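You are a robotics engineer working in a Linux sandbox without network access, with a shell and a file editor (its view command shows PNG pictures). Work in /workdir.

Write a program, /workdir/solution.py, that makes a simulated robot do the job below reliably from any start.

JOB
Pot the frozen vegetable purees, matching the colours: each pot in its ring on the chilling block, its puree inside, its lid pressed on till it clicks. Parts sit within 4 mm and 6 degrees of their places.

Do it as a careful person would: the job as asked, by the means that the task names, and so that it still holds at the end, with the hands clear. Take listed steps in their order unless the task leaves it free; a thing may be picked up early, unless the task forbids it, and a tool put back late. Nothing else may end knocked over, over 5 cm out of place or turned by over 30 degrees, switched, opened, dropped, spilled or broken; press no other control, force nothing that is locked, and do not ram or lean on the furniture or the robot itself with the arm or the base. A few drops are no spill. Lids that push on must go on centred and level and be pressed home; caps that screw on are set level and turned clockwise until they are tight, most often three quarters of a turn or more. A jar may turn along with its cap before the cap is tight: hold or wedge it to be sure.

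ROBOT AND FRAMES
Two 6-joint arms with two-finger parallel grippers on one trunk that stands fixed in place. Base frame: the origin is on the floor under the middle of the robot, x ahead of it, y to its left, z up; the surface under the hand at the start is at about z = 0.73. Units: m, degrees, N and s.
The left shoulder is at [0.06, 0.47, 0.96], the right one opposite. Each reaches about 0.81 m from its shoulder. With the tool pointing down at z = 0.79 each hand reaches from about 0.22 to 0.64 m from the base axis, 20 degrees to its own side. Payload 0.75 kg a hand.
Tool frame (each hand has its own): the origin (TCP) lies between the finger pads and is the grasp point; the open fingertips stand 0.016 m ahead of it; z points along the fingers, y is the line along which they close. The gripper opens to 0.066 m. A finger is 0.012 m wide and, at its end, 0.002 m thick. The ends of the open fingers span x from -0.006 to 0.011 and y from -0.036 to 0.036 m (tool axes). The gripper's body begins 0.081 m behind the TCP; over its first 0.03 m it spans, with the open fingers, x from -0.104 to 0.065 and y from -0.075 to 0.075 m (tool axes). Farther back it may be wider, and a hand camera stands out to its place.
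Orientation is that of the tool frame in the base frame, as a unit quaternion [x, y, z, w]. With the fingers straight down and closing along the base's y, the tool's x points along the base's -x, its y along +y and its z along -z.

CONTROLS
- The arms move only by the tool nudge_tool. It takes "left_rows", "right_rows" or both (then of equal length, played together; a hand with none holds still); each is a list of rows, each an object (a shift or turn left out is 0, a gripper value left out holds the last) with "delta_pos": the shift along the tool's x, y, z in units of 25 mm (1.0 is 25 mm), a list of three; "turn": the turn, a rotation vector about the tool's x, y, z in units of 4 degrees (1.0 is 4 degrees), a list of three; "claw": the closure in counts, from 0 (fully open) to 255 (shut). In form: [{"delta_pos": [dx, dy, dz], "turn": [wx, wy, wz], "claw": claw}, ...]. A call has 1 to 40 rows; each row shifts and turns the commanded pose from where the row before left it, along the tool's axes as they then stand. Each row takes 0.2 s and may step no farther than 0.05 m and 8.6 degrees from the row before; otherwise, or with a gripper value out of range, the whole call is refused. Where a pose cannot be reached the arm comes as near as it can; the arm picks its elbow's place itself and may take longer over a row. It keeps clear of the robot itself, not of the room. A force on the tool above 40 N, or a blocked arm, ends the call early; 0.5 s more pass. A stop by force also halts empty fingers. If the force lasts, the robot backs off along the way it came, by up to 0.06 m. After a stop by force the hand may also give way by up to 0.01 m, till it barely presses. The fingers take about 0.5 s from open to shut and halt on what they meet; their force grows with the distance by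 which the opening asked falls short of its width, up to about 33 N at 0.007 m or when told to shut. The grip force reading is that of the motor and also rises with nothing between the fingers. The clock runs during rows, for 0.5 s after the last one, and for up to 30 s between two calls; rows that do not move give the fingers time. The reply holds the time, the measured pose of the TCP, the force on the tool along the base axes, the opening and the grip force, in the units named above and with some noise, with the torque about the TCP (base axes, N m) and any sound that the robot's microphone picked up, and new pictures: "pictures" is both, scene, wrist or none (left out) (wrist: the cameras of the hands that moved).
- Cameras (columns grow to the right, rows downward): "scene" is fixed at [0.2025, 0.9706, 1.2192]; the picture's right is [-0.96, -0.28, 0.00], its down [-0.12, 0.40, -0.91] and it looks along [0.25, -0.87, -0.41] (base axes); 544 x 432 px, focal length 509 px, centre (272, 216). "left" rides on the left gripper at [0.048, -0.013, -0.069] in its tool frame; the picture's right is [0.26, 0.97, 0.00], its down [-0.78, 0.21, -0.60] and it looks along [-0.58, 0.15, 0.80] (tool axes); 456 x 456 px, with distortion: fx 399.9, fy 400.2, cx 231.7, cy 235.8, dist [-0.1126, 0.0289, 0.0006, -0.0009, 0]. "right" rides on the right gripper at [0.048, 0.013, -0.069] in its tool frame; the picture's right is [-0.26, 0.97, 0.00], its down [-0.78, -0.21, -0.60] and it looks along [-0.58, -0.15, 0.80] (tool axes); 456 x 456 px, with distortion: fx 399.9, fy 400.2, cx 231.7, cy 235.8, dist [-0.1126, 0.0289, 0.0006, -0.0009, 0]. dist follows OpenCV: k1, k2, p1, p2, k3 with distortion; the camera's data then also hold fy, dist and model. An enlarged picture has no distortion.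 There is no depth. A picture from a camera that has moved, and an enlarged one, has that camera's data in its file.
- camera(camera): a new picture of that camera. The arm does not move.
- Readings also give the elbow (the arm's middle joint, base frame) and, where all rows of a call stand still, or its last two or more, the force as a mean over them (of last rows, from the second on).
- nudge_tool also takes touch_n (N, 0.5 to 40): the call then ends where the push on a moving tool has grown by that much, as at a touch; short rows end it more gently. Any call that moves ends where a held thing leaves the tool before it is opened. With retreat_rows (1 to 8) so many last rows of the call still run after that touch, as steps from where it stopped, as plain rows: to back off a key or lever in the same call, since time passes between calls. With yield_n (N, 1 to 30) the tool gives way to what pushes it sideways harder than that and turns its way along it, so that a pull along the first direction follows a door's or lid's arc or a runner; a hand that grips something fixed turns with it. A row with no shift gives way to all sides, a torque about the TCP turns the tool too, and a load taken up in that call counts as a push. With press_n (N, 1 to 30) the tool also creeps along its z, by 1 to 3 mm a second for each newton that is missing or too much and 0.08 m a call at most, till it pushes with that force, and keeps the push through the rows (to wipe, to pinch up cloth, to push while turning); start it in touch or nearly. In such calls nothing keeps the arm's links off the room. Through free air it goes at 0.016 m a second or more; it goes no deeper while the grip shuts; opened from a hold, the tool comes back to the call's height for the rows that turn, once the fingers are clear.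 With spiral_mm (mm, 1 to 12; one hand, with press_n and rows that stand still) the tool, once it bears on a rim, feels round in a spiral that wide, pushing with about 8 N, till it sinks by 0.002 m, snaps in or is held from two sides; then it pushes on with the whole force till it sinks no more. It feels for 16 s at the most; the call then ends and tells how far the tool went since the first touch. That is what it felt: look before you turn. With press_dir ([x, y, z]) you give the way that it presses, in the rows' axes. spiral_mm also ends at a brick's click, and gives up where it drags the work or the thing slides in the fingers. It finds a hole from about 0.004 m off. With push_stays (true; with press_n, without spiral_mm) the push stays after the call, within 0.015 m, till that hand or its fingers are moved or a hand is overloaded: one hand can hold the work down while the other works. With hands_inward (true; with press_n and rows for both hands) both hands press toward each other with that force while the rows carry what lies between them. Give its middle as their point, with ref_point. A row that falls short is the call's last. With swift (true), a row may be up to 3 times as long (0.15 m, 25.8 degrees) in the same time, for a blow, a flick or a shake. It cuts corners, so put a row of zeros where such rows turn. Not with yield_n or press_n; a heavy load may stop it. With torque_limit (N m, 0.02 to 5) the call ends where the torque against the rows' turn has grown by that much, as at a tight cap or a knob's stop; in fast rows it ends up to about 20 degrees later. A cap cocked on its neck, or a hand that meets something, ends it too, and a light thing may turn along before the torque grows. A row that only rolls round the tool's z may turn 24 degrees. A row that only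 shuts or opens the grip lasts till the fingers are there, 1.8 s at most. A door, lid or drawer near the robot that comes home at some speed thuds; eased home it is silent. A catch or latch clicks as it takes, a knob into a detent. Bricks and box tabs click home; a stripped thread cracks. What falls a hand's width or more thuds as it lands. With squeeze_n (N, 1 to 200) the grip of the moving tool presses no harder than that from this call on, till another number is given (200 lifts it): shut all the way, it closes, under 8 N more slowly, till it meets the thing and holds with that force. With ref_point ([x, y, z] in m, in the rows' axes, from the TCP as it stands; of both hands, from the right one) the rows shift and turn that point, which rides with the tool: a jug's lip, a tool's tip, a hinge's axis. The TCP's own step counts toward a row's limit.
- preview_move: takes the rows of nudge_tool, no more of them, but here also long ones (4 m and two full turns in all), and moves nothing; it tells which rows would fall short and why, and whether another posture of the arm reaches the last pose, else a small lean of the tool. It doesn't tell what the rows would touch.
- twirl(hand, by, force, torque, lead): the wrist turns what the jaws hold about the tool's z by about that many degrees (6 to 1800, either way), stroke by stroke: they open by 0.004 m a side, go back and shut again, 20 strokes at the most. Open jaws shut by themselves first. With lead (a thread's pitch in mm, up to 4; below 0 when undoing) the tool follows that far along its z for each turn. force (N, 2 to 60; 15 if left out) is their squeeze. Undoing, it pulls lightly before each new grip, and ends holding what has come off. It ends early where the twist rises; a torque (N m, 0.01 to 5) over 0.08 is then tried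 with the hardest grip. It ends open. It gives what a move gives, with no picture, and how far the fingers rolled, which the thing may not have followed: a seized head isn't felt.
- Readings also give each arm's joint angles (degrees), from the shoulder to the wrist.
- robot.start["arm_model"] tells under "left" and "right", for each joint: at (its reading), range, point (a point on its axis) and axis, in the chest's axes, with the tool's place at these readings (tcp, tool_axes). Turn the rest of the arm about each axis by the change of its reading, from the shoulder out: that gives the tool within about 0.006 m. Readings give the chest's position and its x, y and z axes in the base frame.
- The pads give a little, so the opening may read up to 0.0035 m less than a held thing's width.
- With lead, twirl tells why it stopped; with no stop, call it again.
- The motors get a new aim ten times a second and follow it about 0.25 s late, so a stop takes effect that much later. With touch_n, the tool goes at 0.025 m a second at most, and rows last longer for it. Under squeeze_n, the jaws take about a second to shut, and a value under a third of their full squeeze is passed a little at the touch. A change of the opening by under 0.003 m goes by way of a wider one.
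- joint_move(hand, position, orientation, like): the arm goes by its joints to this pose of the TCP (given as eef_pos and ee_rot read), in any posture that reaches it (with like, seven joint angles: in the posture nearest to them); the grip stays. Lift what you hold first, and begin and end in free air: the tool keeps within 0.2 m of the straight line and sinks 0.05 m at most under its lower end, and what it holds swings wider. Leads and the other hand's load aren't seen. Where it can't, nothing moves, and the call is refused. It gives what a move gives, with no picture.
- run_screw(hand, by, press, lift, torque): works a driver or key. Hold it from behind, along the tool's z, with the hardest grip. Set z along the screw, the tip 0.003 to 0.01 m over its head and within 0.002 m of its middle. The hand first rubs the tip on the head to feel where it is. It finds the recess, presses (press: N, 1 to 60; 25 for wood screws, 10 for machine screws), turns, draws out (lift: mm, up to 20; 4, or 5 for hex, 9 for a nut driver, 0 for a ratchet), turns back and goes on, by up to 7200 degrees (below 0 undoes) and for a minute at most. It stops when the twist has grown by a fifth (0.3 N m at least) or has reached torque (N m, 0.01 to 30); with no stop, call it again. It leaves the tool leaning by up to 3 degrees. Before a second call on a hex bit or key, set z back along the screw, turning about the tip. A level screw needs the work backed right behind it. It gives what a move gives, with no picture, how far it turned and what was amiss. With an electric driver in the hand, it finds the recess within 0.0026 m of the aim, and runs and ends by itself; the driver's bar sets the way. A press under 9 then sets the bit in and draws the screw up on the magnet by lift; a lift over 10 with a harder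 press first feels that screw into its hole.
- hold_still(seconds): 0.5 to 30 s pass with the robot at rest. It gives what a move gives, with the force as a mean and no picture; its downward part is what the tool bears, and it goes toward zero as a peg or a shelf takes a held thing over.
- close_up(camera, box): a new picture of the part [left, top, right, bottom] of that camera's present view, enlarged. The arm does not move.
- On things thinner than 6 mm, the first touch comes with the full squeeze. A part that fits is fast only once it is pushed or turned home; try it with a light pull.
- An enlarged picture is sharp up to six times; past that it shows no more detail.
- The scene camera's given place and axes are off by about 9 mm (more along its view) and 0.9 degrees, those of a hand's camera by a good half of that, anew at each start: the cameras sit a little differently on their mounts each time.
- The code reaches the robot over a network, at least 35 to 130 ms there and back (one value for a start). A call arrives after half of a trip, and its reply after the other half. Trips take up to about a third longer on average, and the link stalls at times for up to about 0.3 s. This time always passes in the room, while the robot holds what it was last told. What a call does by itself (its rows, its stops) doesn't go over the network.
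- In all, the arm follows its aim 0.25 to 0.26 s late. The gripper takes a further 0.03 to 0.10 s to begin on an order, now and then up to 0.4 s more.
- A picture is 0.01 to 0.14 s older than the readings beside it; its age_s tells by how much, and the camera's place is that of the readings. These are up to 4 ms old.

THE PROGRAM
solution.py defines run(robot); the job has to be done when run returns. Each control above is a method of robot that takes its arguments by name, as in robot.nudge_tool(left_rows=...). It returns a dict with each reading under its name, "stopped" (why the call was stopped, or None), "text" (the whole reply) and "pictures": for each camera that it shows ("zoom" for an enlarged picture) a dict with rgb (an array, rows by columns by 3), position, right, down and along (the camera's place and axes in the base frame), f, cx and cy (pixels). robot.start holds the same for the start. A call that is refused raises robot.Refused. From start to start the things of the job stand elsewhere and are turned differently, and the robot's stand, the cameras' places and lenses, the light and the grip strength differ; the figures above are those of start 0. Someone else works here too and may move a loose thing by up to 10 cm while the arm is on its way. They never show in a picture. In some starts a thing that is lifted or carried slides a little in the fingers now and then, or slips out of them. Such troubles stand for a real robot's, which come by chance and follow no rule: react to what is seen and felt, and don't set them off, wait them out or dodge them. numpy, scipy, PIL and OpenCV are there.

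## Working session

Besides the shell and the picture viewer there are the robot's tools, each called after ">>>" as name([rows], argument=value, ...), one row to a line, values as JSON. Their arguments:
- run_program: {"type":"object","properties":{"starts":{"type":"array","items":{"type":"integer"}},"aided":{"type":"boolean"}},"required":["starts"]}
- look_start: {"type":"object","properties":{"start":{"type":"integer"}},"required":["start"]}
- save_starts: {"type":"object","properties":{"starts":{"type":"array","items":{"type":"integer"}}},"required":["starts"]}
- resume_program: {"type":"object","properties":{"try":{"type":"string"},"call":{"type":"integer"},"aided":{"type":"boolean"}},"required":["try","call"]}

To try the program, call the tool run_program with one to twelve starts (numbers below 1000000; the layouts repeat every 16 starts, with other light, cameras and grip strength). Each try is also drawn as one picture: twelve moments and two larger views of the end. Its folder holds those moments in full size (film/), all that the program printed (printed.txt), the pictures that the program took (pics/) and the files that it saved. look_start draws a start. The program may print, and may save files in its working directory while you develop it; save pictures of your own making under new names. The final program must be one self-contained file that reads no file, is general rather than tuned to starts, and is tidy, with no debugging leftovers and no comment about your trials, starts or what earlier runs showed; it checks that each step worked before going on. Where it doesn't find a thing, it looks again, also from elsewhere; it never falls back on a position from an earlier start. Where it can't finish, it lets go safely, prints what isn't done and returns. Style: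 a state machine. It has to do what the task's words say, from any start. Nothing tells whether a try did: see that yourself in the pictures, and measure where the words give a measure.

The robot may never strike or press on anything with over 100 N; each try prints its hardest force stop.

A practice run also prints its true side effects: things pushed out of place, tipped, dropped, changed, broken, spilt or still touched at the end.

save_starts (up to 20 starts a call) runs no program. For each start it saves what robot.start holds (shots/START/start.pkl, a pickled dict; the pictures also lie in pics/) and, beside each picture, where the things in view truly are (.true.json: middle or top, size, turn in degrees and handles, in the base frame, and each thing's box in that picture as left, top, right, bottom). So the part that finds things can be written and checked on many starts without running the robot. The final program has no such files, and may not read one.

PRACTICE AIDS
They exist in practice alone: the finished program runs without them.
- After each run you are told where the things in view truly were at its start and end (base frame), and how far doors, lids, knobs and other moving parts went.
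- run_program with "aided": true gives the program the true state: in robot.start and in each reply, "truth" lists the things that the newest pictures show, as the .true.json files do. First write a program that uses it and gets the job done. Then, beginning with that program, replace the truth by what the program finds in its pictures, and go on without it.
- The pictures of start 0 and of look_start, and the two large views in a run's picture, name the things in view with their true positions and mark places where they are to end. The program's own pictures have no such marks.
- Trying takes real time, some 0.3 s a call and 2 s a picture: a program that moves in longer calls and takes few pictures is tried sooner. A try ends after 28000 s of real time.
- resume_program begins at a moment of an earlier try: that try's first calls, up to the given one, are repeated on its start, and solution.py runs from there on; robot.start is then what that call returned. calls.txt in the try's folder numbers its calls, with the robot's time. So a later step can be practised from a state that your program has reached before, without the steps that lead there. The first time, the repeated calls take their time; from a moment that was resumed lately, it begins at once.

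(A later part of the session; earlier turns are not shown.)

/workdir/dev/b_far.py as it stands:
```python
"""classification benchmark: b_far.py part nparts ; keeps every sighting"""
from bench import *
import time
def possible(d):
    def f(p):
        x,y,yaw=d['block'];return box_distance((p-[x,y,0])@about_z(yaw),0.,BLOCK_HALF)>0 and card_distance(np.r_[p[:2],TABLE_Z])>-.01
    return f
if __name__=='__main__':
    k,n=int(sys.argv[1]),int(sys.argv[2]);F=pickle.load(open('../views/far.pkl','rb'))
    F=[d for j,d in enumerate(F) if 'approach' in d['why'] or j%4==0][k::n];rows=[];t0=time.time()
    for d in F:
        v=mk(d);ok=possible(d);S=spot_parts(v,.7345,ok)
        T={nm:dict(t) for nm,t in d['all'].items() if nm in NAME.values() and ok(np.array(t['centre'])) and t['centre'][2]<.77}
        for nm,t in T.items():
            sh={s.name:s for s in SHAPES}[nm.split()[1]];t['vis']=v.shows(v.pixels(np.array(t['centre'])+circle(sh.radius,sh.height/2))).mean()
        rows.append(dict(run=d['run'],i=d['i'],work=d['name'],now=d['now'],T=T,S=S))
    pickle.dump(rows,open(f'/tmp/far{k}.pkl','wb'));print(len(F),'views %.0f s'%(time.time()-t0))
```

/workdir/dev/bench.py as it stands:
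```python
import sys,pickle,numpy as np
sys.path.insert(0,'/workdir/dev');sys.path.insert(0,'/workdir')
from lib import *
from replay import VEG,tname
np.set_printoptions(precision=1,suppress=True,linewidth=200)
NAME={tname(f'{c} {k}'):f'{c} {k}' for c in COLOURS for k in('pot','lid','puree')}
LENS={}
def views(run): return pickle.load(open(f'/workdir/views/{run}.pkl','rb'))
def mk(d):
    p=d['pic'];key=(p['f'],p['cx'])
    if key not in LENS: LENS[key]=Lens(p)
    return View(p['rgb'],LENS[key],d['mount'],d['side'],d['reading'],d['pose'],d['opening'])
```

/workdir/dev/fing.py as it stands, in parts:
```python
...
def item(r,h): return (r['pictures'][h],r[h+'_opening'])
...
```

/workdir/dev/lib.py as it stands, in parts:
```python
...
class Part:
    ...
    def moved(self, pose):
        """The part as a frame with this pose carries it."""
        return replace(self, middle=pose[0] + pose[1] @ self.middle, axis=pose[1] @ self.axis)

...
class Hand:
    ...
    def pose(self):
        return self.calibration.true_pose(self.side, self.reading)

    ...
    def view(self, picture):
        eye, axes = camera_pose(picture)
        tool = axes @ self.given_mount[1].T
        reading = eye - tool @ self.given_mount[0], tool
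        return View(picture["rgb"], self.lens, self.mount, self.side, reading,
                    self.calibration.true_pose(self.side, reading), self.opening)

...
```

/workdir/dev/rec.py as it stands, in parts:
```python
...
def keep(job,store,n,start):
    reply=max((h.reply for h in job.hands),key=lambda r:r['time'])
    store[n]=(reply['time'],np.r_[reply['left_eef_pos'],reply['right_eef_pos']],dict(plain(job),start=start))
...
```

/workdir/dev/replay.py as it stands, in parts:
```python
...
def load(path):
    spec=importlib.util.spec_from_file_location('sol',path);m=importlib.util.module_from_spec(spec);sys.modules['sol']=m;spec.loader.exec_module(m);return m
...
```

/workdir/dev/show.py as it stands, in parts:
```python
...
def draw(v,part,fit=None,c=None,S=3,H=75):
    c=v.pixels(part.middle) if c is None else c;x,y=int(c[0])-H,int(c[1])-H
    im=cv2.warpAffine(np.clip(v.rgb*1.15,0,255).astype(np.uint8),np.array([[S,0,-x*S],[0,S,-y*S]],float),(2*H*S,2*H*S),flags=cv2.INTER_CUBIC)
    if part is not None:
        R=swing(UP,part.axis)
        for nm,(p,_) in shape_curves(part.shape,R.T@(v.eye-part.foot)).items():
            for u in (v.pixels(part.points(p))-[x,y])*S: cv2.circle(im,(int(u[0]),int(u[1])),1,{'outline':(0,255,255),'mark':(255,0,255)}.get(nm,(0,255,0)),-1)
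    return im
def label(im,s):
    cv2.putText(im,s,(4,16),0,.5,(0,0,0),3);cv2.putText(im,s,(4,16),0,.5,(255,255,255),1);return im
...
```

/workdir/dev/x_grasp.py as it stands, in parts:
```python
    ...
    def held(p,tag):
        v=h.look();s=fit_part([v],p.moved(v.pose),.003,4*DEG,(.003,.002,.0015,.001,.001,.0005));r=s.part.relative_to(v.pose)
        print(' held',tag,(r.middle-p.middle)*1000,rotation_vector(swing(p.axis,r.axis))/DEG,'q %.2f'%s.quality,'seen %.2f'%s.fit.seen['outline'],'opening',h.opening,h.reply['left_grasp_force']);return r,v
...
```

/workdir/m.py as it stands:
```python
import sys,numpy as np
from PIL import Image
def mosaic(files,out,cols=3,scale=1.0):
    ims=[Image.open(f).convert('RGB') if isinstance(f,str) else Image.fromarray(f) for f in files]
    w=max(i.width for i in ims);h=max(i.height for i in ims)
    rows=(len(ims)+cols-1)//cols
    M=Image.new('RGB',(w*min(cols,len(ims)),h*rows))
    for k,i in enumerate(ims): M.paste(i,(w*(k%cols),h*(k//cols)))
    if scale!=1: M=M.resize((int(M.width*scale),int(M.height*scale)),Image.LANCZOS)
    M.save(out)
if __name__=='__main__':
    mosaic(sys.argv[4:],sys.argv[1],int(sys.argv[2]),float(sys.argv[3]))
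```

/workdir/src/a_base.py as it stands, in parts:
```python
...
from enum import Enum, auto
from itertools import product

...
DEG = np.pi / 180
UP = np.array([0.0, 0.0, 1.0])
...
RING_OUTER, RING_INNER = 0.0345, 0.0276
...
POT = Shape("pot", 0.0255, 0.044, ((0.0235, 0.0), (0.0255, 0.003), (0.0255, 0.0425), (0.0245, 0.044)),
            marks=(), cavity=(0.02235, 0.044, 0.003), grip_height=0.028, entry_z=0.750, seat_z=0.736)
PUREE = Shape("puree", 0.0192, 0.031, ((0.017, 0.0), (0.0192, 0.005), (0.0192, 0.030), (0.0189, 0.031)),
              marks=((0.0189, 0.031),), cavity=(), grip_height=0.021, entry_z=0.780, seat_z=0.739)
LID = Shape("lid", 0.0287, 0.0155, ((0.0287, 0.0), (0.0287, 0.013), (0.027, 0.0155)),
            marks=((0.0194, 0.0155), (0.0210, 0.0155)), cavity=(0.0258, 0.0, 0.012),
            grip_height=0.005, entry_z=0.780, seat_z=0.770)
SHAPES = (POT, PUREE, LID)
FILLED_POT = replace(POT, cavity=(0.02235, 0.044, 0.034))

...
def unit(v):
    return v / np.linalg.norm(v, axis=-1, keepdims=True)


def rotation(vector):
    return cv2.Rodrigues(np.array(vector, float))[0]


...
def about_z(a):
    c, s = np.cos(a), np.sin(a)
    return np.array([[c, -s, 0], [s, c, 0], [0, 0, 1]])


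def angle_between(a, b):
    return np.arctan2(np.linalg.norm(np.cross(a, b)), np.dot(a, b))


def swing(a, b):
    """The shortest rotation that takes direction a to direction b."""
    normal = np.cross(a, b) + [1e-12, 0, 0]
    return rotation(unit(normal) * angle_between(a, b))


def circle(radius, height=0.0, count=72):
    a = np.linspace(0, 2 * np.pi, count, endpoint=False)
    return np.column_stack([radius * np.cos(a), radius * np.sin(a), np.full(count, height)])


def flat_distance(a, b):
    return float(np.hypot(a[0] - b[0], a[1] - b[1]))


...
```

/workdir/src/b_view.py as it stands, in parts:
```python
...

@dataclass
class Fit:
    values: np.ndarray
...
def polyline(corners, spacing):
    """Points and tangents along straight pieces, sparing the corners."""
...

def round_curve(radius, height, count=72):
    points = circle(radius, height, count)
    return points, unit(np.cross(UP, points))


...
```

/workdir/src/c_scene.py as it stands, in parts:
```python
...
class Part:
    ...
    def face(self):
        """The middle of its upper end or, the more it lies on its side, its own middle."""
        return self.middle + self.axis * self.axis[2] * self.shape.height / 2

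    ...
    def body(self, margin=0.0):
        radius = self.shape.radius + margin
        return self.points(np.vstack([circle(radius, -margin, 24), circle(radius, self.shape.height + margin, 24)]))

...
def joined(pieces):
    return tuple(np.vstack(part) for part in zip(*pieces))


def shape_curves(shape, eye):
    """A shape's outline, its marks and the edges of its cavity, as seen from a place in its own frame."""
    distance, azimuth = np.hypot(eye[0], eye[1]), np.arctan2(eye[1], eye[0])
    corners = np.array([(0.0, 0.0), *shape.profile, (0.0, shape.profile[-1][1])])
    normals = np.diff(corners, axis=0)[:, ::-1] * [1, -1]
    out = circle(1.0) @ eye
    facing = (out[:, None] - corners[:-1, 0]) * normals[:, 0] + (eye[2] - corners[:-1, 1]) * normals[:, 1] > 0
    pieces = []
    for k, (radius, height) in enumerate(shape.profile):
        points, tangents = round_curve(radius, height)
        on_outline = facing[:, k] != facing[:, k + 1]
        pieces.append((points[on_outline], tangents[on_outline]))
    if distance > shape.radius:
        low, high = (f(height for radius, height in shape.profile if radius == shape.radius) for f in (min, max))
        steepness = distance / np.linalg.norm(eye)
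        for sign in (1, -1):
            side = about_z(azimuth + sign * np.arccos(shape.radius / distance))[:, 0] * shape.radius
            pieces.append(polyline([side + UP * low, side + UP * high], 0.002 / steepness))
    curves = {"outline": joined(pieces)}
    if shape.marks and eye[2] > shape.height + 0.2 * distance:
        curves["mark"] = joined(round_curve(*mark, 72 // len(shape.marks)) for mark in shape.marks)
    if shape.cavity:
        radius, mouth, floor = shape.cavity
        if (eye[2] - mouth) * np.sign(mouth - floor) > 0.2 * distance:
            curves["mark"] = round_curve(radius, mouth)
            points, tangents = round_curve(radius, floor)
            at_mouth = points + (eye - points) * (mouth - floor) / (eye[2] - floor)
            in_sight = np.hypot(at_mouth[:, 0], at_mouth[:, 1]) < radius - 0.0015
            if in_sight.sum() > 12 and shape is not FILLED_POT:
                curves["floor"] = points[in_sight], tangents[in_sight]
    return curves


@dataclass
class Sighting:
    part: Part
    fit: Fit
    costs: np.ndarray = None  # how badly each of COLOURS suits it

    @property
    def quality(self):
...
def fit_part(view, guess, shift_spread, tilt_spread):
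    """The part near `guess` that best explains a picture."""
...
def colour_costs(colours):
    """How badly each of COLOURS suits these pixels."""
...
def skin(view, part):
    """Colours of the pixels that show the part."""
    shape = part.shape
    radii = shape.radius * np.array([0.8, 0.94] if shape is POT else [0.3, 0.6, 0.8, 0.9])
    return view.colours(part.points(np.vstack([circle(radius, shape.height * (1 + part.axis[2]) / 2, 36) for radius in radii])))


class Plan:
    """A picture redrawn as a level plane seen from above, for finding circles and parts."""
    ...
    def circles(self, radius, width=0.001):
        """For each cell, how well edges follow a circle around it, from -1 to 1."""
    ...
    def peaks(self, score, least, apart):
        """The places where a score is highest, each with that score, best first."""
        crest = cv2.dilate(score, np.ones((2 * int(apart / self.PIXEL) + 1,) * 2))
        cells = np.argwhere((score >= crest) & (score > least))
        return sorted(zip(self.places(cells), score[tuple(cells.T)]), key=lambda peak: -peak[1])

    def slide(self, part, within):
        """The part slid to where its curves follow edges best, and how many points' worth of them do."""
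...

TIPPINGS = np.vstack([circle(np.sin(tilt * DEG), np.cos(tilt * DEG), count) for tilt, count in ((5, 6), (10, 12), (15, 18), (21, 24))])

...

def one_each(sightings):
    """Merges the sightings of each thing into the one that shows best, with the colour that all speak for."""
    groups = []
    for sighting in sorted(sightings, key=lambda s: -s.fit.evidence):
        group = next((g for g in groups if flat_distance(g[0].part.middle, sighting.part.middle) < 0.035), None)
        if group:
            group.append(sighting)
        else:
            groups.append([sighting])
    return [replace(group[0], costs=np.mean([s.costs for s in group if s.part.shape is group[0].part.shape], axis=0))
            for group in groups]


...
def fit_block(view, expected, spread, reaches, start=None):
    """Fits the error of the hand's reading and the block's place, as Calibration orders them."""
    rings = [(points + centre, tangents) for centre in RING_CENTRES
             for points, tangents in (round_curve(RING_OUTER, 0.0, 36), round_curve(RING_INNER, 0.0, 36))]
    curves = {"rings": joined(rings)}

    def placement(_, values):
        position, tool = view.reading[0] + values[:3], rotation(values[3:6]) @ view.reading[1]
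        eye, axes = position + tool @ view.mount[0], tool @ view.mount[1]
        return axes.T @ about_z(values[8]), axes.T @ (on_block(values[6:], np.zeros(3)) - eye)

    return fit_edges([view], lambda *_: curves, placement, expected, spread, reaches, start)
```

```bash
cd /workdir/dev; cat > /tmp/a.py <<'E'
from show import *
from r_far import rows
F={(d['run'],d['i']):d for d in pickle.load(open('../views/far.pkl','rb'))};ims=[]
for d,nm,t,g,al in rows:
    if nm.endswith('lid') and d['work']==nm and t['vis']>.9 and t['tilt']<90:
        s=[s for s in al if s.part.shape.name=='lid' and s.part.axis[2]>0]
        if not s: continue
        s=s[0];v=mk(F[d['run'],d['i']]);lv=getattr(s,'level',s)
        print(d['run'][-1],d['i'],nm,t['tilt'],'fit tilt %.1f gain %.1f'%(s.part.tilt/DEG,s.gain),'slant %.0f'%(angle_between(v.eye-s.part.middle,UP)/DEG),'z %.1f %.1f'%((s.part.middle[2]-t['centre'][2])*1000,(lv.part.middle[2]-t['centre'][2])*1000),{k:round(float(x),2) for k,x in s.fit.support.items()})
        if len(ims)<12 and (t['tilt'] or s.gain>3):
            ims.append(label(draw(v,lv.part,S=4,H=65),'%d %s true %d level'%(d['i'],nm,t['tilt'])))
mosaic(ims,'../v/a.png',3,1.0)
E
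cp /tmp/a.py t_lid.py; python3 t_lid.py
```

```text
0 745 orange lid 10 fit tilt 7.8 gain 4.0 slant 19 z -0.5 -2.1 {'outline': 1.0, 'mark': 0.35}
4 537 red lid 0 fit tilt 11.1 gain 3.0 slant 17 z 0.7 0.4 {'outline': 0.8, 'mark': 0.72}
4 588 orange lid 0 fit tilt 2.7 gain 12.3 slant 19 z -0.4 -0.4 {'outline': 0.96, 'mark': 0.64}
7 472 red lid 0 fit tilt 5.2 gain 6.6 slant 18 z -3.3 -3.4 {'outline': 0.7, 'mark': 0.76}
7 525 red lid 0 fit tilt 1.3 gain 0.8 slant 19 z 1.8 2.3 {'outline': 0.93, 'mark': 0.62}
7 594 orange lid 0 fit tilt 5.8 gain 16.3 slant 18 z -3.8 -1.0 {'outline': 0.86, 'mark': 0.75}
7 858 yellow lid 0 fit tilt 2.0 gain 1.3 slant 18 z 1.2 1.8 {'outline': 0.89, 'mark': 0.68}
8 429 red lid 0 fit tilt 5.4 gain 8.1 slant 18 z -2.4 -1.9 {'outline': 0.84, 'mark': 0.65}
8 470 green lid 0 fit tilt 5.7 gain 3.7 slant 18 z -3.5 -0.8 {'outline': 0.85, 'mark': 0.75}
0 620 green lid 11 fit tilt 9.6 gain 6.2 slant 18 z 1.8 -2.6 {'outline': 0.92, 'mark': 0.64}
0 667 green lid 0 fit tilt 4.9 gain 6.1 slant 18 z -1.2 -0.3 {'outline': 0.85, 'mark': 0.68}
0 717 green lid 0 fit tilt 1.3 gain 1.9 slant 17 z 1.0 1.3 {'outline': 0.89, 'mark': 0.49}
0 769 orange lid 0 fit tilt 5.1 gain 9.4 slant 18 z -1.0 -0.1 {'outline': 0.76, 'mark': 0.72}
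4 566 orange lid 0 fit tilt 3.1 gain 8.5 slant 18 z 0.9 0.7 {'outline': 0.96, 'mark': 0.67}
7 559 green lid 0 fit tilt 1.1 gain 0.0 slant 18 z 2.4 2.9 {'outline': 0.82, 'mark': 0.64}
7 620 orange lid 0 fit tilt 5.7 gain 11.3 slant 19 z -2.1 -1.0 {'outline': 0.85, 'mark': 0.79}
8 465 green lid 0 fit tilt 4.1 gain 7.2 slant 22 z -2.2 -1.5 {'outline': 0.91, 'mark': 0.65}
8 543 orange lid 0 fit tilt 1.9 gain 2.0 slant 17 z 1.6 1.9 {'outline': 0.85, 'mark': 0.72}
```

View /workdir/v/a.png

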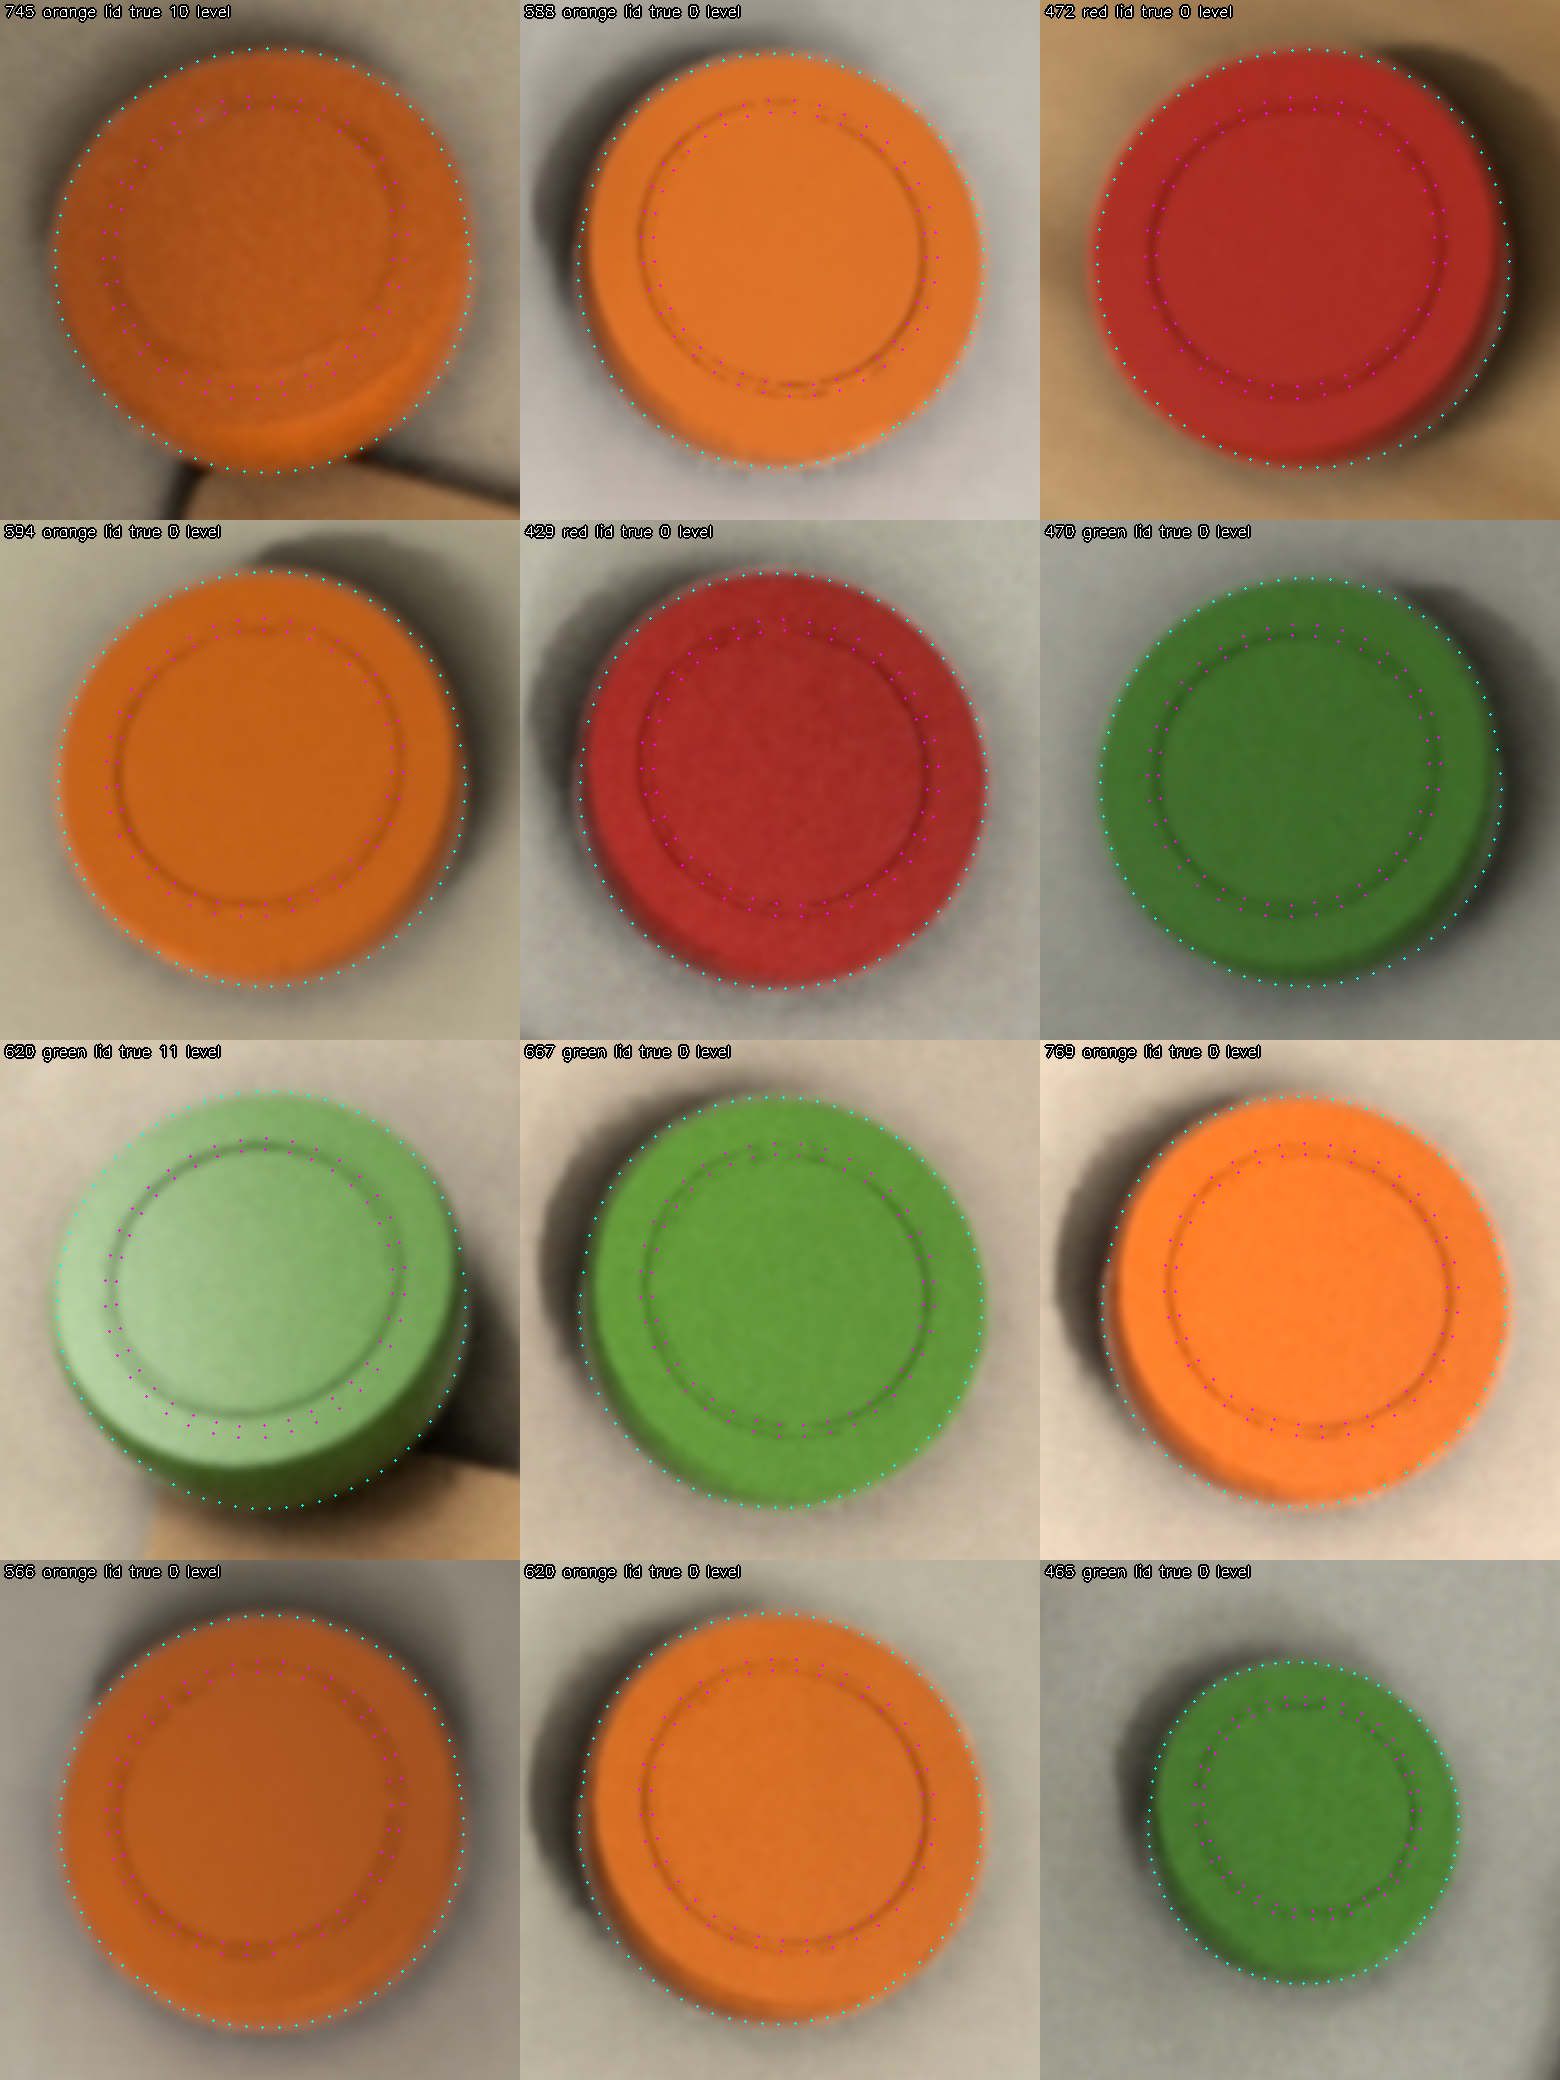

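```bash
cd /workdir; python3 - <<'E'
s=open('src/b_view.py').read()
s=s.replace('''def round_curve(radius, height, count=72):
    points = circle(radius, height, count)
    return points, unit(np.cross(UP, points))''','''@cache
def round_curve(radius, height, spacing=0.002):
    points = circle(radius, height, round(2 * np.pi * radius / spacing))
    return points, np.cross(UP, points) / radius''')
open('src/b_view.py','w').write(s)
s=open('src/a_base.py').read()
s=s.replace("from itertools import product","from functools import cache\nfrom itertools import product")
s=s.replace('''    normal = np.cross(a, b) + [1e-12, 0, 0]
    return rotation(unit(normal) * angle_between(a, b))''','''    normal = cross(a, b) + [1e-12, 0, 0]
    return rotation(unit(normal) * angle_between(a, b))''')
s=s.replace('''def angle_between(a, b):
    return np.arctan2(np.linalg.norm(np.cross(a, b)), np.dot(a, b))''','''def cross(a, b):
    return np.array([a[1] * b[2] - a[2] * b[1], a[2] * b[0] - a[0] * b[2], a[0] * b[1] - a[1] * b[0]])


def angle_between(a, b):
    return np.arctan2(np.linalg.norm(cross(a, b)), np.dot(a, b))''')
s=s.replace('''FILLED_POT = replace(POT, cavity=(0.02235, 0.044, 0.034))''','''FILLED_POT = replace(POT, marks=((0.02235, 0.044),), cavity=())''')
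open('src/a_base.py','w').write(s)
s=open('src/c_scene.py').read()
a=s.index('def shape_curves');b=s.index('@dataclass\nclass Sighting')
s=s[:a]+'''def shape_curves(shape, eye):
    """A shape's outline, its marks and the edges of its cavity, as seen from a place in its own frame."""
    distance, azimuth = np.hypot(eye[0], eye[1]), np.arctan2(eye[1], eye[0])
    corners = np.array([(0.0, 0.0), *shape.profile, (0.0, shape.profile[-1][1])])
    normals = np.diff(corners, axis=0)[:, ::-1] * [1, -1]

    def facing(points, radius):
        """Which of the shape's surfaces face the eye, at the azimuth of each point."""
        out = points[:, :2] @ eye[:2] / radius
        return (out[:, None] - corners[:-1, 0]) * normals[:, 0] + (eye[2] - corners[:-1, 1]) * normals[:, 1] > 0

    def arc(radius, height, keep):
        points, tangents = round_curve(radius, height)
        kept = keep(points)
        return points[kept], tangents[kept]

    pieces = [arc(radius, height, lambda points: np.diff(facing(points, radius))[:, k])
              for k, (radius, height) in enumerate(shape.profile)]
    if distance > shape.radius:
        low, high = (f(height for radius, height in shape.profile if radius == shape.radius) for f in (min, max))
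        steepness = distance / np.linalg.norm(eye)
        for sign in (1, -1):
            side = about_z(azimuth + sign * np.arccos(shape.radius / distance))[:, 0] * shape.radius
            pieces.append(polyline([side + UP * low, side + UP * high], 0.002 / steepness))
    curves = {"outline": joined(pieces)}
    if shape.marks and eye[2] > shape.height + 0.2 * distance:
        curves["mark"] = joined(round_curve(*mark, 0.002 * len(shape.marks)) for mark in shape.marks)
        if shape is PUREE:  # the edge of its top is a mark only where it is not the outline
            curves["mark"] = arc(*shape.marks[0], lambda points: points[:, :2] @ eye[:2] > shape.radius ** 2)
    if shape.cavity:
        radius, mouth, floor = shape.cavity
        if (eye[2] - mouth) * np.sign(mouth - floor) > 0.2 * distance:
            share = (mouth - floor) / (eye[2] - floor)
            curves["mark"] = round_curve(radius, mouth)
            curves["floor"] = arc(radius, floor, lambda points: np.linalg.norm(
                (points + share * (eye - points))[:, :2], axis=1) < radius - 0.0015)
    return {name: curve for name, curve in curves.items() if len(curve[0]) > 12}


'''+s[b:]
a=s.index('TIPPINGS =');b=s.index('def one_each')
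s=s[:a]+'''def tippings(part):
    """The part leaning in every direction, in steps that move its far end by about 5 mm."""
    fan = [circle(np.sin(tilt), np.cos(tilt), int(2 * np.pi * tilt * part.shape.height / 0.005) + 2)
           for tilt in (11 * DEG, 18 * DEG)]
    return [part.tipped(axis) for axis in np.vstack(fan) @ swing(UP, part.axis).T]


def best_fit(view, starts, tilt_spread):
    return max((fit_part(view, part, 0.006, tilt_spread) for part in starts), key=lambda sighting: sighting.fit.evidence)


def find_part(view, guess, within, may_tip=True, least=0.5):
    """The best sighting of a part whose face is within some distance of the guess's, if there is a fair one.

    The part keeps the guess's axis unless it may tip and shows clearly better that way.
    """
    plan = Plan(view, guess.face[2], guess.face, within + 2.6 * guess.shape.radius)
    best = best_fit(view, [plan.slide(guess, within)[1]], 0.5 * DEG)
    if may_tip:
        slid = sorted((plan.slide(part, within) for part in tippings(guess)), key=lambda item: -item[0])
        tipped = best_fit(view, [best.part, slid[0][1], slid[1][1]], 6 * DEG)
        best.gain = tipped.fit.evidence - best.fit.evidence; tipped.gain = best.gain; tipped.level = best
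        if tipped.fit.evidence > best.fit.evidence + MARGIN:
            best = tipped
    return best if best.quality > least else None

MARGIN = 0

def spot_parts(view, ground_z, possible):
    """Everything in a picture that looks like a part standing or leaning at a `possible` place."""
    plan = Plan(view, ground_z + 0.03)
    scales = {shape: (view.eye[2] - plan.height) / (view.eye[2] - ground_z - shape.height) for shape in SHAPES}
    faces = [peak for shape in SHAPES for peak in plan.peaks(plan.circles(shape.radius * scales[shape], 0.0012), 0.65, 0.015)]
    sightings = []
    for place, _ in sorted(faces, key=lambda peak: -peak[1]):
        guesses = [Part(shape, view.eye + (place - view.eye) / scales[shape] - UP * shape.height / 2, up * UP)
                   for shape, up in ((POT, 1), (PUREE, 1), (LID, 1), (LID, -1))]
        if not possible(guesses[0].middle) or any(flat_distance(s.part.middle, guesses[1].middle) < 0.03 for s in sightings):
            continue
        found = [find_part(view, guess, 0.011, least=0.55) for guess in guesses]
        found = [s for s in found if s and s.fit.evidence > 30 and abs(s.part.body()[:, 2].min() - ground_z) < 0.014]
        for sighting in found:
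            colours = skin(view, sighting.part)
            if len(colours) > 30:
                sighting.costs = colour_costs(colours); sighting.round = _; sightings.append(sighting)
    return sightings


'''+s[b:]
s=s.replace("round_curve(RING_OUTER, 0.0, 36), round_curve(RING_INNER, 0.0, 36)","round_curve(RING_OUTER, 0.0, 0.0055), round_curve(RING_INNER, 0.0, 0.0055)")
open('src/c_scene.py','w').write(s)
E
./build.sh dev; cd dev; (python3 b_far.py 0 2 & python3 b_far.py 1 2; wait); python3 r_far.py v | cut -c1-200 | head -70; python3 - <<'E'
import json,glob
from collections import Counter
C=Counter()
for s in range(16):
    T={}
    for f in glob.glob(f'/workdir/shots/{s}/pics/*.true.json'):
        j=json.load(open(f))
        for t in (j if isinstance(j,list) else j.get('things',[])): T[t['name']]=t
    for n,t in T.items():
        k=n.split()[-1];C[k,'all']+=1
        if t.get('tilt'): C[k,t['tilt']]+=1
print(sorted(C.items(),key=str))
E
```

```text
107 views 144 s
106 views 154 s
pot right 72 wrong 2 missed 0 tilt err>4.5: 0, >8: 0 evid [52.7 65.9 99.7] q [61.3 72.7 90.2] colour wrong 0
   gain level [0.5 1.7 2.3 2.8 3.6] tilted [ 23.3  24.7  31.   42.2  46.6  47.8  49.7  51.1  55.4  59.2  61.   62.2  65.2  76.3  76.4  80.4  88.6  90.1 109.3]
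    4 656 green pot  vis 1.00 tilt 0 ['lid e32 q0.58 t8 g11 r0.96']
    7 135 red pot  vis 0.49 tilt 0 ['lid^ e41 q0.78 t161 g38 r0.66']
puree right 84 wrong 6 missed 6 tilt err>4.5: 14, >8: 7 evid [32.  37.2 46.7] q [65.5 73.2 88.2] colour wrong 0
   gain level [ 6.2 11.9 15.8 21.6 34.2] tilted []
    0 555 red puree  vis 1.00 tilt 0 ['pot e76 q0.80 t0 g1 r0.95', 'lid e38 q0.66 t5 g8 r0.95', 'puree e32 q0.78 t8 g28 r0.95']
    4 18 purple puree  vis 1.00 tilt 0 []
    4 436 green puree  vis 1.00 tilt 0 ['pot e61 q0.70 t1 g-0 r0.92', 'puree e32 q0.76 t5 g5 r0.92']
    4 656 green puree  vis 1.00 tilt 0 ['lid e32 q0.58 t8 g11 r0.96']
    8 4 yellow puree  vis 1.00 tilt 0 []
    0 12 purple puree  vis 1.00 tilt 0 []
    0 324 purple puree  vis 1.00 tilt 0 []
    0 568 red puree  vis 1.00 tilt 0 ['pot e63 q0.70 t0 g1 r0.96']
    4 366 green puree W vis 1.00 tilt 0 ['pot e93 q0.77 t0 g-1 r0.93', 'lid^ e85 q0.71 t175 g8 r0.93', 'lid e52 q0.63 t4 g7 r0.93']
    4 462 green puree  vis 1.00 tilt 0 ['pot e67 q0.73 t0 g1 r0.94', 'puree e30 q0.69 t12 g22 r0.94']
    8 30 red puree  vis 1.00 tilt 0 []
    8 82 orange puree  vis 1.00 tilt 0 []
   T 0 4 yellow puree  tilt 0 puree e43 q0.91 t13 g21 r0.96
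   T 0 37 white puree  tilt 0 puree e46 q0.86 t7 g9 r0.92
   T 8 22 yellow puree  tilt 0 puree e40 q0.82 t14 g10 r0.91
   T 8 55 green puree  tilt 0 puree e40 q0.97 t11 g19 r0.93
   T 8 73 red puree  tilt 0 puree e43 q0.99 t11 g13 r0.94
   T 0 367 orange puree  tilt 0 puree e41 q0.71 t9 g34 r0.90
   T 7 49 red puree  tilt 0 puree e32 q0.66 t14 g24 r0.90
   T 7 84 red puree  tilt 0 puree e36 q0.66 t16 g30 r0.91
lid right 63 wrong 1 missed 1 tilt err>4.5: 22, >8: 8 evid [39.3 49.1 60.9] q [64.8 65.2 77. ] colour wrong 0
   gain level [ 4.7  9.6 15.4 35.7 53.3] tilted [0.8 5.9 6.  7.8 8.4]
    8 90 green lid  vis 1.00 tilt 0 []
    4 27 red lid  vis 0.46 tilt 0 ['lid^ e39 q0.61 t176 g5 r0.69']
   T 0 68 green lid  tilt 11 lid e55 q0.78 t5 g8 r0.94
   T 0 1039 orange lid W tilt 180 lid^ e84 q0.77 t173 g8 r0.96
   T 0 1094 orange lid W tilt 180 lid^ e93 q0.85 t173 g14 r0.96
   T 0 384 orange lid  tilt 10 lid e39 q0.65 t1 g1 r0.66
   T 7 31 yellow lid  tilt 0 lid e79 q0.90 t16 g12 r0.99
   T 8 30 green lid  tilt 0 lid e51 q0.66 t6 g53 r0.93
unexplained 9 [51.1 38.4 38.2 37.5 36.7 36.4 34.8 31.2 30.2]
    8 82 [ 370. -399.  765.] pot e51 q0.73 t9 g11 r0.96 white
    8 543 [ 605. -495.  736.] lid e38 q0.82 t2 g7 r0.72 yellow
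    4 416 [ 536. -355.  748.] lid e38 q0.81 t2 g6 r0.85 purple
    4 27 [ 437. -364.  745.] lid^ e37 q0.71 t177 g2 r0.73 white
    8 82 [ 610. -494.  731.] lid e37 q0.66 t2 g2 r0.90 yellow
    4 621 [ 659. -373.  744.] lid e36 q0.71 t5 g13 r0.66 yellow
    4 384 [ 534. -353.  746.] lid e35 q0.73 t3 g32 r0.76 purple
    7 499 [ 519. -228.  751.] lid e31 q0.72 t3 g2 r0.65 white
    8 30 [ 626. -223.  744.] lid^ e30 q0.72 t171 g11 r0.69 purple
[(('block', 'all'), 16), (('lid', 'all'), 49), (('lid', 10), 2), (('lid', 11), 3), (('lid', 13), 1), (('pot', 'all'), 96), (('pot', 12), 1), (('pot', 13), 5), (('pot', 14), 6), (('pot', 15), 2), (('pot', 16), 3), (('pot', 17), 3), (('pot', 18), 1), (('puree', 'all'), 95), (('puree', 18), 3), (('puree', 19), 2), (('puree', 20), 2), (('puree', 22), 1)]
```

```bash
cd /workdir/dev; cat > b_held.py <<'E'
from bench import *
import time
SH={s.name:s for s in SHAPES};kind=sys.argv[1]
H=[d for d in pickle.load(open('../views/held.pkl','rb')) if d['name'].endswith(kind) and d['name'] in d['now'] and d['all'][d['name']]['tilt']<90 and d['held']]
t0=time.time();last=None;E=[]
for d in H[::int(sys.argv[2])]:
    v=mk(d);t=d['all'][d['name']];g=Part(SH[kind],*d['held']).moved(v.pose);s=find_part(v,g,.012,least=0.)
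    lv=getattr(s,'level',s);e=(s.part.middle-t['centre'])*1000;R=v.pose[1]
    E.append((t['tilt'],g.tilt/DEG,s.part.tilt/DEG))
    if abs(s.part.tilt/DEG-t['tilt'])>3 or abs(g.tilt/DEG-t['tilt'])>3 or s.quality<.65:
        print(d['run'][-1],d['i'],d['name'],'lean %.0f'%(angle_between(d['held'][1],-UP)/DEG),'true %d prior %.1f fit %.1f'%E[-1],'gain %.0f e %.0f q %.2f'%(s.gain,s.fit.evidence,s.quality),'shift',(s.part.middle-lv.part.middle)@R*1000,'axis',(s.part.axis-g.axis)@R/DEG)
E=np.array(E);print(kind,len(E),'rms prior %.1f fit %.1f'%(np.std(E[:,1]-E[:,0]),np.std(E[:,2]-E[:,0])),'%.2f s each'%((time.time()-t0)/len(E)))
E
(python3 b_held.py lid 1 > /tmp/l.txt & (python3 b_held.py puree 1; python3 b_held.py pot 2) > /tmp/p.txt; wait); cat /tmp/l.txt | tail -45; cat /tmp/p.txt | tail -50
```

```text
0 627 green lid lean 38 true 11 prior 1.0 fit 11.7 gain 33 e 49 q 0.81 shift [-1.  -0.2  0.2] axis [-9.4 -1.1 -5.9]
0 629 green lid lean 38 true 10 prior 0.4 fit 11.4 gain 20 e 47 q 0.78 shift [-0.7 -0.3  0. ] axis [-9.8 -2.7 -6. ]
0 631 green lid lean 38 true 11 prior 0.1 fit 7.6 gain 9 e 42 q 0.73 shift [-0.7  0.   0.8] axis [-6.   2.8 -4. ]
0 655 green lid lean 34 true 9 prior 5.8 fit 10.0 gain 19 e 56 q 0.89 shift [ 0.8  0.  -0.9] axis [3.  2.8 2.3]
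0 657 green lid lean 34 true 5 prior 0.0 fit 5.8 gain 20 e 67 q 0.89 shift [ 0.7  0.1 -0.9] axis [4.5 1.3 3.4]
0 659 green lid lean 34 true 5 prior 0.3 fit 5.4 gain 14 e 62 q 0.91 shift [ 0.9 -0.1 -1.1] axis [3.8 2.7 2.9]
0 677 green lid lean 34 true 0 prior 0.5 fit 3.0 gain 5 e 52 q 0.84 shift [ 0.2 -0.  -0.3] axis [-0.7  2.9 -0.4]
0 704 green lid lean 41 true 5 prior 0.6 fit 5.1 gain 12 e 71 q 0.97 shift [-0.3 -0.1  0.5] axis [-3.9  2.3 -3.1]
0 706 green lid lean 41 true 5 prior 0.7 fit 6.3 gain 13 e 59 q 0.88 shift [-0.8 -0.1  1.2] axis [-4.8  1.8 -3.8]
0 753 orange lid lean 22 true 10 prior 0.1 fit 12.2 gain 19 e 58 q 0.87 shift [0.8 0.1 0.2] axis [10.3  3.4  5.5]
0 755 orange lid lean 22 true 10 prior 0.5 fit 10.8 gain 13 e 53 q 0.84 shift [0.5 0.4 0.5] axis [8.4 5.7 4.5]
0 757 orange lid lean 22 true 10 prior 0.3 fit 7.8 gain 14 e 55 q 0.91 shift [0.2 0.3 0.6] axis [6.3 2.6 3.1]
7 507 red lid lean 22 true 14 prior 14.2 fit 7.1 gain 35 e 63 q 0.86 shift [-0.8 -0.8  1.2] axis [7.4 1.9 3.7]
7 509 red lid lean 22 true 13 prior 0.2 fit 9.4 gain 46 e 68 q 0.86 shift [ 0.5 -0.1 -1.5] axis [8.1 0.9 4.1]
7 511 red lid lean 22 true 13 prior 0.3 fit 8.4 gain 41 e 67 q 0.89 shift [-0.3 -0.5  0.8] axis [7.2 1.1 3.5]
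7 568 green lid lean 30 true 0 prior 0.6 fit 4.3 gain 4 e 50 q 0.82 shift [-0.  -0.2  0.2] axis [ 1.1 -3.8  0.8]
7 570 green lid lean 30 true 0 prior 0.4 fit 3.1 gain 1 e 56 q 0.87 shift [-0.1 -0.2  0.2] axis [-1.5 -2.4 -0.8]
7 629 orange lid lean 22 true 0 prior 8.3 fit 0.7 gain 11 e 66 q 0.86 shift [0.1 0.1 0.5] axis [7.7 0.4 3.9]
7 631 orange lid lean 22 true 7 prior 1.1 fit 7.5 gain 19 e 68 q 0.93 shift [ 0.2  0.2 -0. ] axis [7.1 2.4 3.6]
7 633 orange lid lean 22 true 8 prior 0.3 fit 8.3 gain 11 e 67 q 0.93 shift [0.1 0.2 0.5] axis [7.1 1.9 3.5]
7 705 orange lid lean 34 true 20 prior 19.7 fit 29.7 gain 9 e 7 q 0.42 shift [ 1.  -0.4 -1.7] axis [ 5.3 -8.9  5. ]
7 707 orange lid lean 34 true 44 prior 0.5 fit 13.4 gain 16 e 14 q 0.42 shift [ 1.  -0.2 -2. ] axis [ 9.7 -1.2  8.3]
7 709 orange lid lean 34 true 83 prior 1.3 fit 16.6 gain 8 e -7 q 0.28 shift [ 2.1  0.9 -0.2] axis [-11.7 -10.4  -5.1]
7 713 orange lid lean 34 true 83 prior 0.4 fit 28.1 gain 11 e -4 q 0.31 shift [ 3.1  6.1 -0.6] axis [-26.4   1.4  -9.6]
7 717 orange lid lean 34 true 84 prior 0.2 fit 28.3 gain 16 e -3 q 0.35 shift [3.1 3.  0.1] axis [-26.5   0.9  -9.6]
7 721 orange lid lean 34 true 83 prior 0.5 fit 20.5 gain 9 e -5 q 0.32 shift [ 2.6 -5.8 -2.2] axis [-18.4  -5.8  -7.9]
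7 725 orange lid lean 34 true 65 prior 19.7 fit 2.8 gain 1 e -8 q 0.29 shift [ 0.5 -2.9  0.2] axis [-14.8   5.   -7. ]
7 729 orange lid lean 34 true 65 prior 19.1 fit 8.9 gain 4 e -8 q 0.29 shift [ 0.  -2.8  0.7] axis [-8.6  2.8 -4.8]
7 733 orange lid lean 34 true 70 prior 19.5 fit 20.3 gain 4 e -8 q 0.30 shift [ 2.6 -0.3  0.7] axis [-8.1 -6.4 -4.2]
lid 65 rms prior 21.9 fit 18.7 0.17 s each
0 600 yellow puree lean 26 true 1 prior 0.5 fit 14.5 gain 0 e 26 q 0.90 shift [1.5 2.  0.5] axis [ -8.7 -11.3  -2.2]
4 239 red puree lean 26 true 1 prior 0.4 fit 14.5 gain 6 e 27 q 0.94 shift [ 2.1  1.9 -0.1] axis [ -9.6 -11.   -2.5]
4 256 red puree lean 26 true 0 prior 0.3 fit 14.0 gain 2 e 29 q 0.98 shift [-2.1 -0.1 -1. ] axis [11.3 -1.7  7.3]
4 260 red puree lean 26 true 0 prior 0.6 fit 4.2 gain 2 e 26 q 0.96 shift [ 1.   0.6 -0.2] axis [-3.8 -2.5 -1.6]
4 280 green puree lean 37 true 1 prior 0.8 fit 5.4 gain 4 e 27 q 0.88 shift [-1.1 -0.8  1.3] axis [3.6 0.6 3. ]
4 282 green puree lean 37 true 1 prior 0.4 fit 7.8 gain 1 e 25 q 0.94 shift [-0.5 -1.4 -0.4] axis [2.1 6.8 2.2]
4 423 orange puree lean 26 true 1 prior 0.6 fit 5.8 gain 1 e 28 q 0.98 shift [-0.5  0.7 -0.6] axis [ 3.6 -3.9  2.1]
4 427 orange puree lean 26 true 1 prior 0.2 fit 13.6 gain 2 e 27 q 0.96 shift [ 1.7 -2.2 -0.2] axis [-7.2 11.6 -1.7]
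4 447 orange puree lean 30 true 0 prior 0.7 fit 14.4 gain 2 e 27 q 0.96 shift [-1.4  1.4 -1.3] axis [ 8.7 -8.1  7. ]
4 470 purple puree lean 26 true 0 prior 0.8 fit 9.0 gain 0 e 29 q 1.00 shift [ 1.7 -0.8  0.1] axis [-7.8  4.7 -2.9]
4 474 purple puree lean 26 true 0 prior 0.5 fit 3.9 gain 2 e 22 q 0.87 shift [-0.5 -0.5 -0. ] axis [2.1 2.4 1.1]
4 490 white puree lean 26 true 1 prior 0.5 fit 13.8 gain 3 e 27 q 0.94 shift [ 1.8 -2.2 -0.7] axis [-6.8 11.4 -1.5]
4 492 white puree lean 26 true 1 prior 0.4 fit 4.8 gain 2 e 27 q 0.94 shift [ 1.1 -0.2  0.1] axis [-4.6  1.  -1.9]
4 494 white puree lean 26 true 1 prior 0.4 fit 17.9 gain 2 e 29 q 0.96 shift [-2.1 -1.2 -2.4] axis [13.2  6.7  9.2]
4 518 yellow puree lean 26 true 0 prior 0.6 fit 13.9 gain 2 e 25 q 0.88 shift [1.7 1.9 0.7] axis [-9.9 -9.2 -2.9]
4 522 yellow puree lean 26 true 0 prior 0.4 fit 14.2 gain 7 e 21 q 0.68 shift [2.5 1.  0.2] axis [-12.9  -5.3  -4.2]
7 312 red puree lean 42 true 4 prior 10.0 fit 9.7 gain 7 e 32 q 1.00 shift [ 0.2 -0.4  0.4] axis [-2.2  2.  -1.8]
7 314 red puree lean 42 true 6 prior 0.7 fit 2.4 gain 6 e 34 q 0.89 shift [ 0.  -0.4  0.2] axis [-0.8  3.  -0.6]
7 316 red puree lean 42 true 6 prior 0.7 fit 2.6 gain 6 e 33 q 0.88 shift [ 0.  -0.4  0.2] axis [-0.8  3.1 -0.6]
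7 339 green puree lean 34 true 1 prior 0.6 fit 9.2 gain 4 e 25 q 0.96 shift [1.6 0.6 0.8] axis [-8.3 -2.4 -4.6]
7 341 green puree lean 34 true 1 prior 0.2 fit 10.5 gain 6 e 29 q 1.00 shift [1.4 0.6 1. ] axis [-8.5 -3.6 -4.6]
7 359 orange puree lean 26 true 0 prior 0.6 fit 14.6 gain 2 e 27 q 0.92 shift [ 1.7 -2.4 -0.3] axis [-7.1 13.2 -1.3]
7 361 orange puree lean 26 true 1 prior 1.3 fit 5.2 gain 2 e 28 q 0.98 shift [0.6 0.7 0. ] axis [-2.3 -3.4 -1. ]
7 363 orange puree lean 26 true 0 prior 0.5 fit 6.7 gain 4 e 29 q 1.00 shift [-0.9  0.3 -0.6] axis [ 5.2 -2.   3. ]
7 379 orange puree lean 26 true 1 prior 0.5 fit 5.6 gain 3 e 28 q 0.98 shift [ 1.  -0.8  0.6] axis [-4.6  3.5 -1.9]
7 383 orange puree lean 26 true 1 prior 0.6 fit 15.0 gain 2 e 27 q 0.92 shift [-1.8  0.5 -2.4] axis [11.9 -2.9  7.9]
7 401 purple puree lean 30 true 1 prior 0.2 fit 10.5 gain 1 e 27 q 0.98 shift [-1.2  0.2 -2. ] axis [ 8.3 -1.3  5.8]
7 403 purple puree lean 30 true 1 prior 0.3 fit 9.3 gain 3 e 26 q 0.90 shift [-1.5 -1.  -0.9] axis [6.6 4.4 4.6]
7 405 purple puree lean 30 true 1 prior 0.1 fit 15.0 gain 8 e 28 q 0.82 shift [-1.2 -1.3 -2.5] axis [10.2  7.3  8.1]
7 427 white puree lean 26 true 1 prior 0.6 fit 16.5 gain 2 e 28 q 0.96 shift [-1.8 -0.6 -2.5] axis [12.8  3.7  8.6]
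7 429 white puree lean 26 true 0 prior 0.6 fit 8.2 gain 10 e 23 q 0.66 shift [ 1.9  1.5 -0.5] axis [-5.7 -6.1 -2. ]
7 431 white puree lean 26 true 1 prior 0.9 fit 7.0 gain 3 e 25 q 0.91 shift [-0.8  0.6 -0.6] axis [ 5.  -2.6  2.8]
7 455 yellow puree lean 26 true 0 prior 0.6 fit 6.8 gain 1 e 26 q 0.94 shift [-0.9 -0.6 -0.4] axis [4.6 3.5 2.7]
7 457 yellow puree lean 26 true 0 prior 0.2 fit 14.2 gain 3 e 28 q 0.83 shift [ 3.1 -0.2 -0.4] axis [-13.6   1.2  -4.7]
8 290 red puree lean 26 true 1 prior 0.3 fit 7.0 gain 1 e 23 q 0.84 shift [-1.3  0.1 -0.1] axis [5.9 1.4 3.3]
8 292 red puree lean 26 true 0 prior 0.2 fit 3.1 gain 6 e 28 q 0.96 shift [ 0.8 -0.3 -0.3] axis [-2.9  0.6 -1.3]
8 311 green puree lean 26 true 0 prior 0.4 fit 9.4 gain 2 e 29 q 1.00 shift [ 2.1 -0.7 -0.1] axis [-8.5  3.4 -3.2]
8 315 green puree lean 26 true 0 prior 0.2 fit 4.5 gain 3 e 27 q 0.98 shift [ 0.8  0.6 -0. ] axis [-3.4 -2.7 -1.5]
8 333 orange puree lean 26 true 0 prior 0.3 fit 4.4 gain 0 e 25 q 0.88 shift [ 1.   0.4 -0. ] axis [-4.  -1.6 -1.7]
8 335 orange puree lean 26 true 1 prior 0.4 fit 17.6 gain 7 e 24 q 0.86 shift [ 1.7 -2.9 -0.4] axis [-6.9 15.9 -0.5]
8 359 purple puree lean 26 true 1 prior 0.3 fit 14.9 gain 1 e 27 q 0.92 shift [1.5 2.5 0.4] axis [ -7.8 -12.4  -1.7]
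8 361 purple puree lean 26 true 0 prior 0.3 fit 6.5 gain 2 e 25 q 0.89 shift [0.6 1.1 0.2] axis [-3.2 -5.8 -1.1]
8 363 purple puree lean 26 true 0 prior 0.5 fit 7.7 gain 2 e 25 q 0.91 shift [-1.3  0.2 -0.5] axis [6.6 0.  3.7]
8 383 white puree lean 26 true 0 prior 0.3 fit 5.1 gain 4 e 27 q 0.96 shift [-0.7  0.4 -0.5] axis [ 4.  -1.7  2.2]
8 385 white puree lean 26 true 1 prior 0.4 fit 5.3 gain 2 e 23 q 0.86 shift [ 0.9 -0.4  0.3] axis [-4.6  2.3 -2. ]
8 387 white puree lean 26 true 0 prior 0.3 fit 6.9 gain 0 e 20 q 0.79 shift [ 1.2  1.6 -0.4] axis [-2.6 -6.  -0.8]
8 411 yellow puree lean 34 true 1 prior 0.4 fit 13.2 gain 0 e 26 q 0.92 shift [-1.3  1.2 -1.2] axis [ 8.  -7.   7.1]
8 413 yellow puree lean 34 true 1 prior 0.6 fit 10.4 gain 0 e 27 q 0.94 shift [-0.8  0.6 -1.8] axis [ 7.  -3.9  5.7]
puree 84 rms prior 1.1 fit 5.6 0.16 s each
pot 47 rms prior 0.7 fit 0.4 0.12 s each
```

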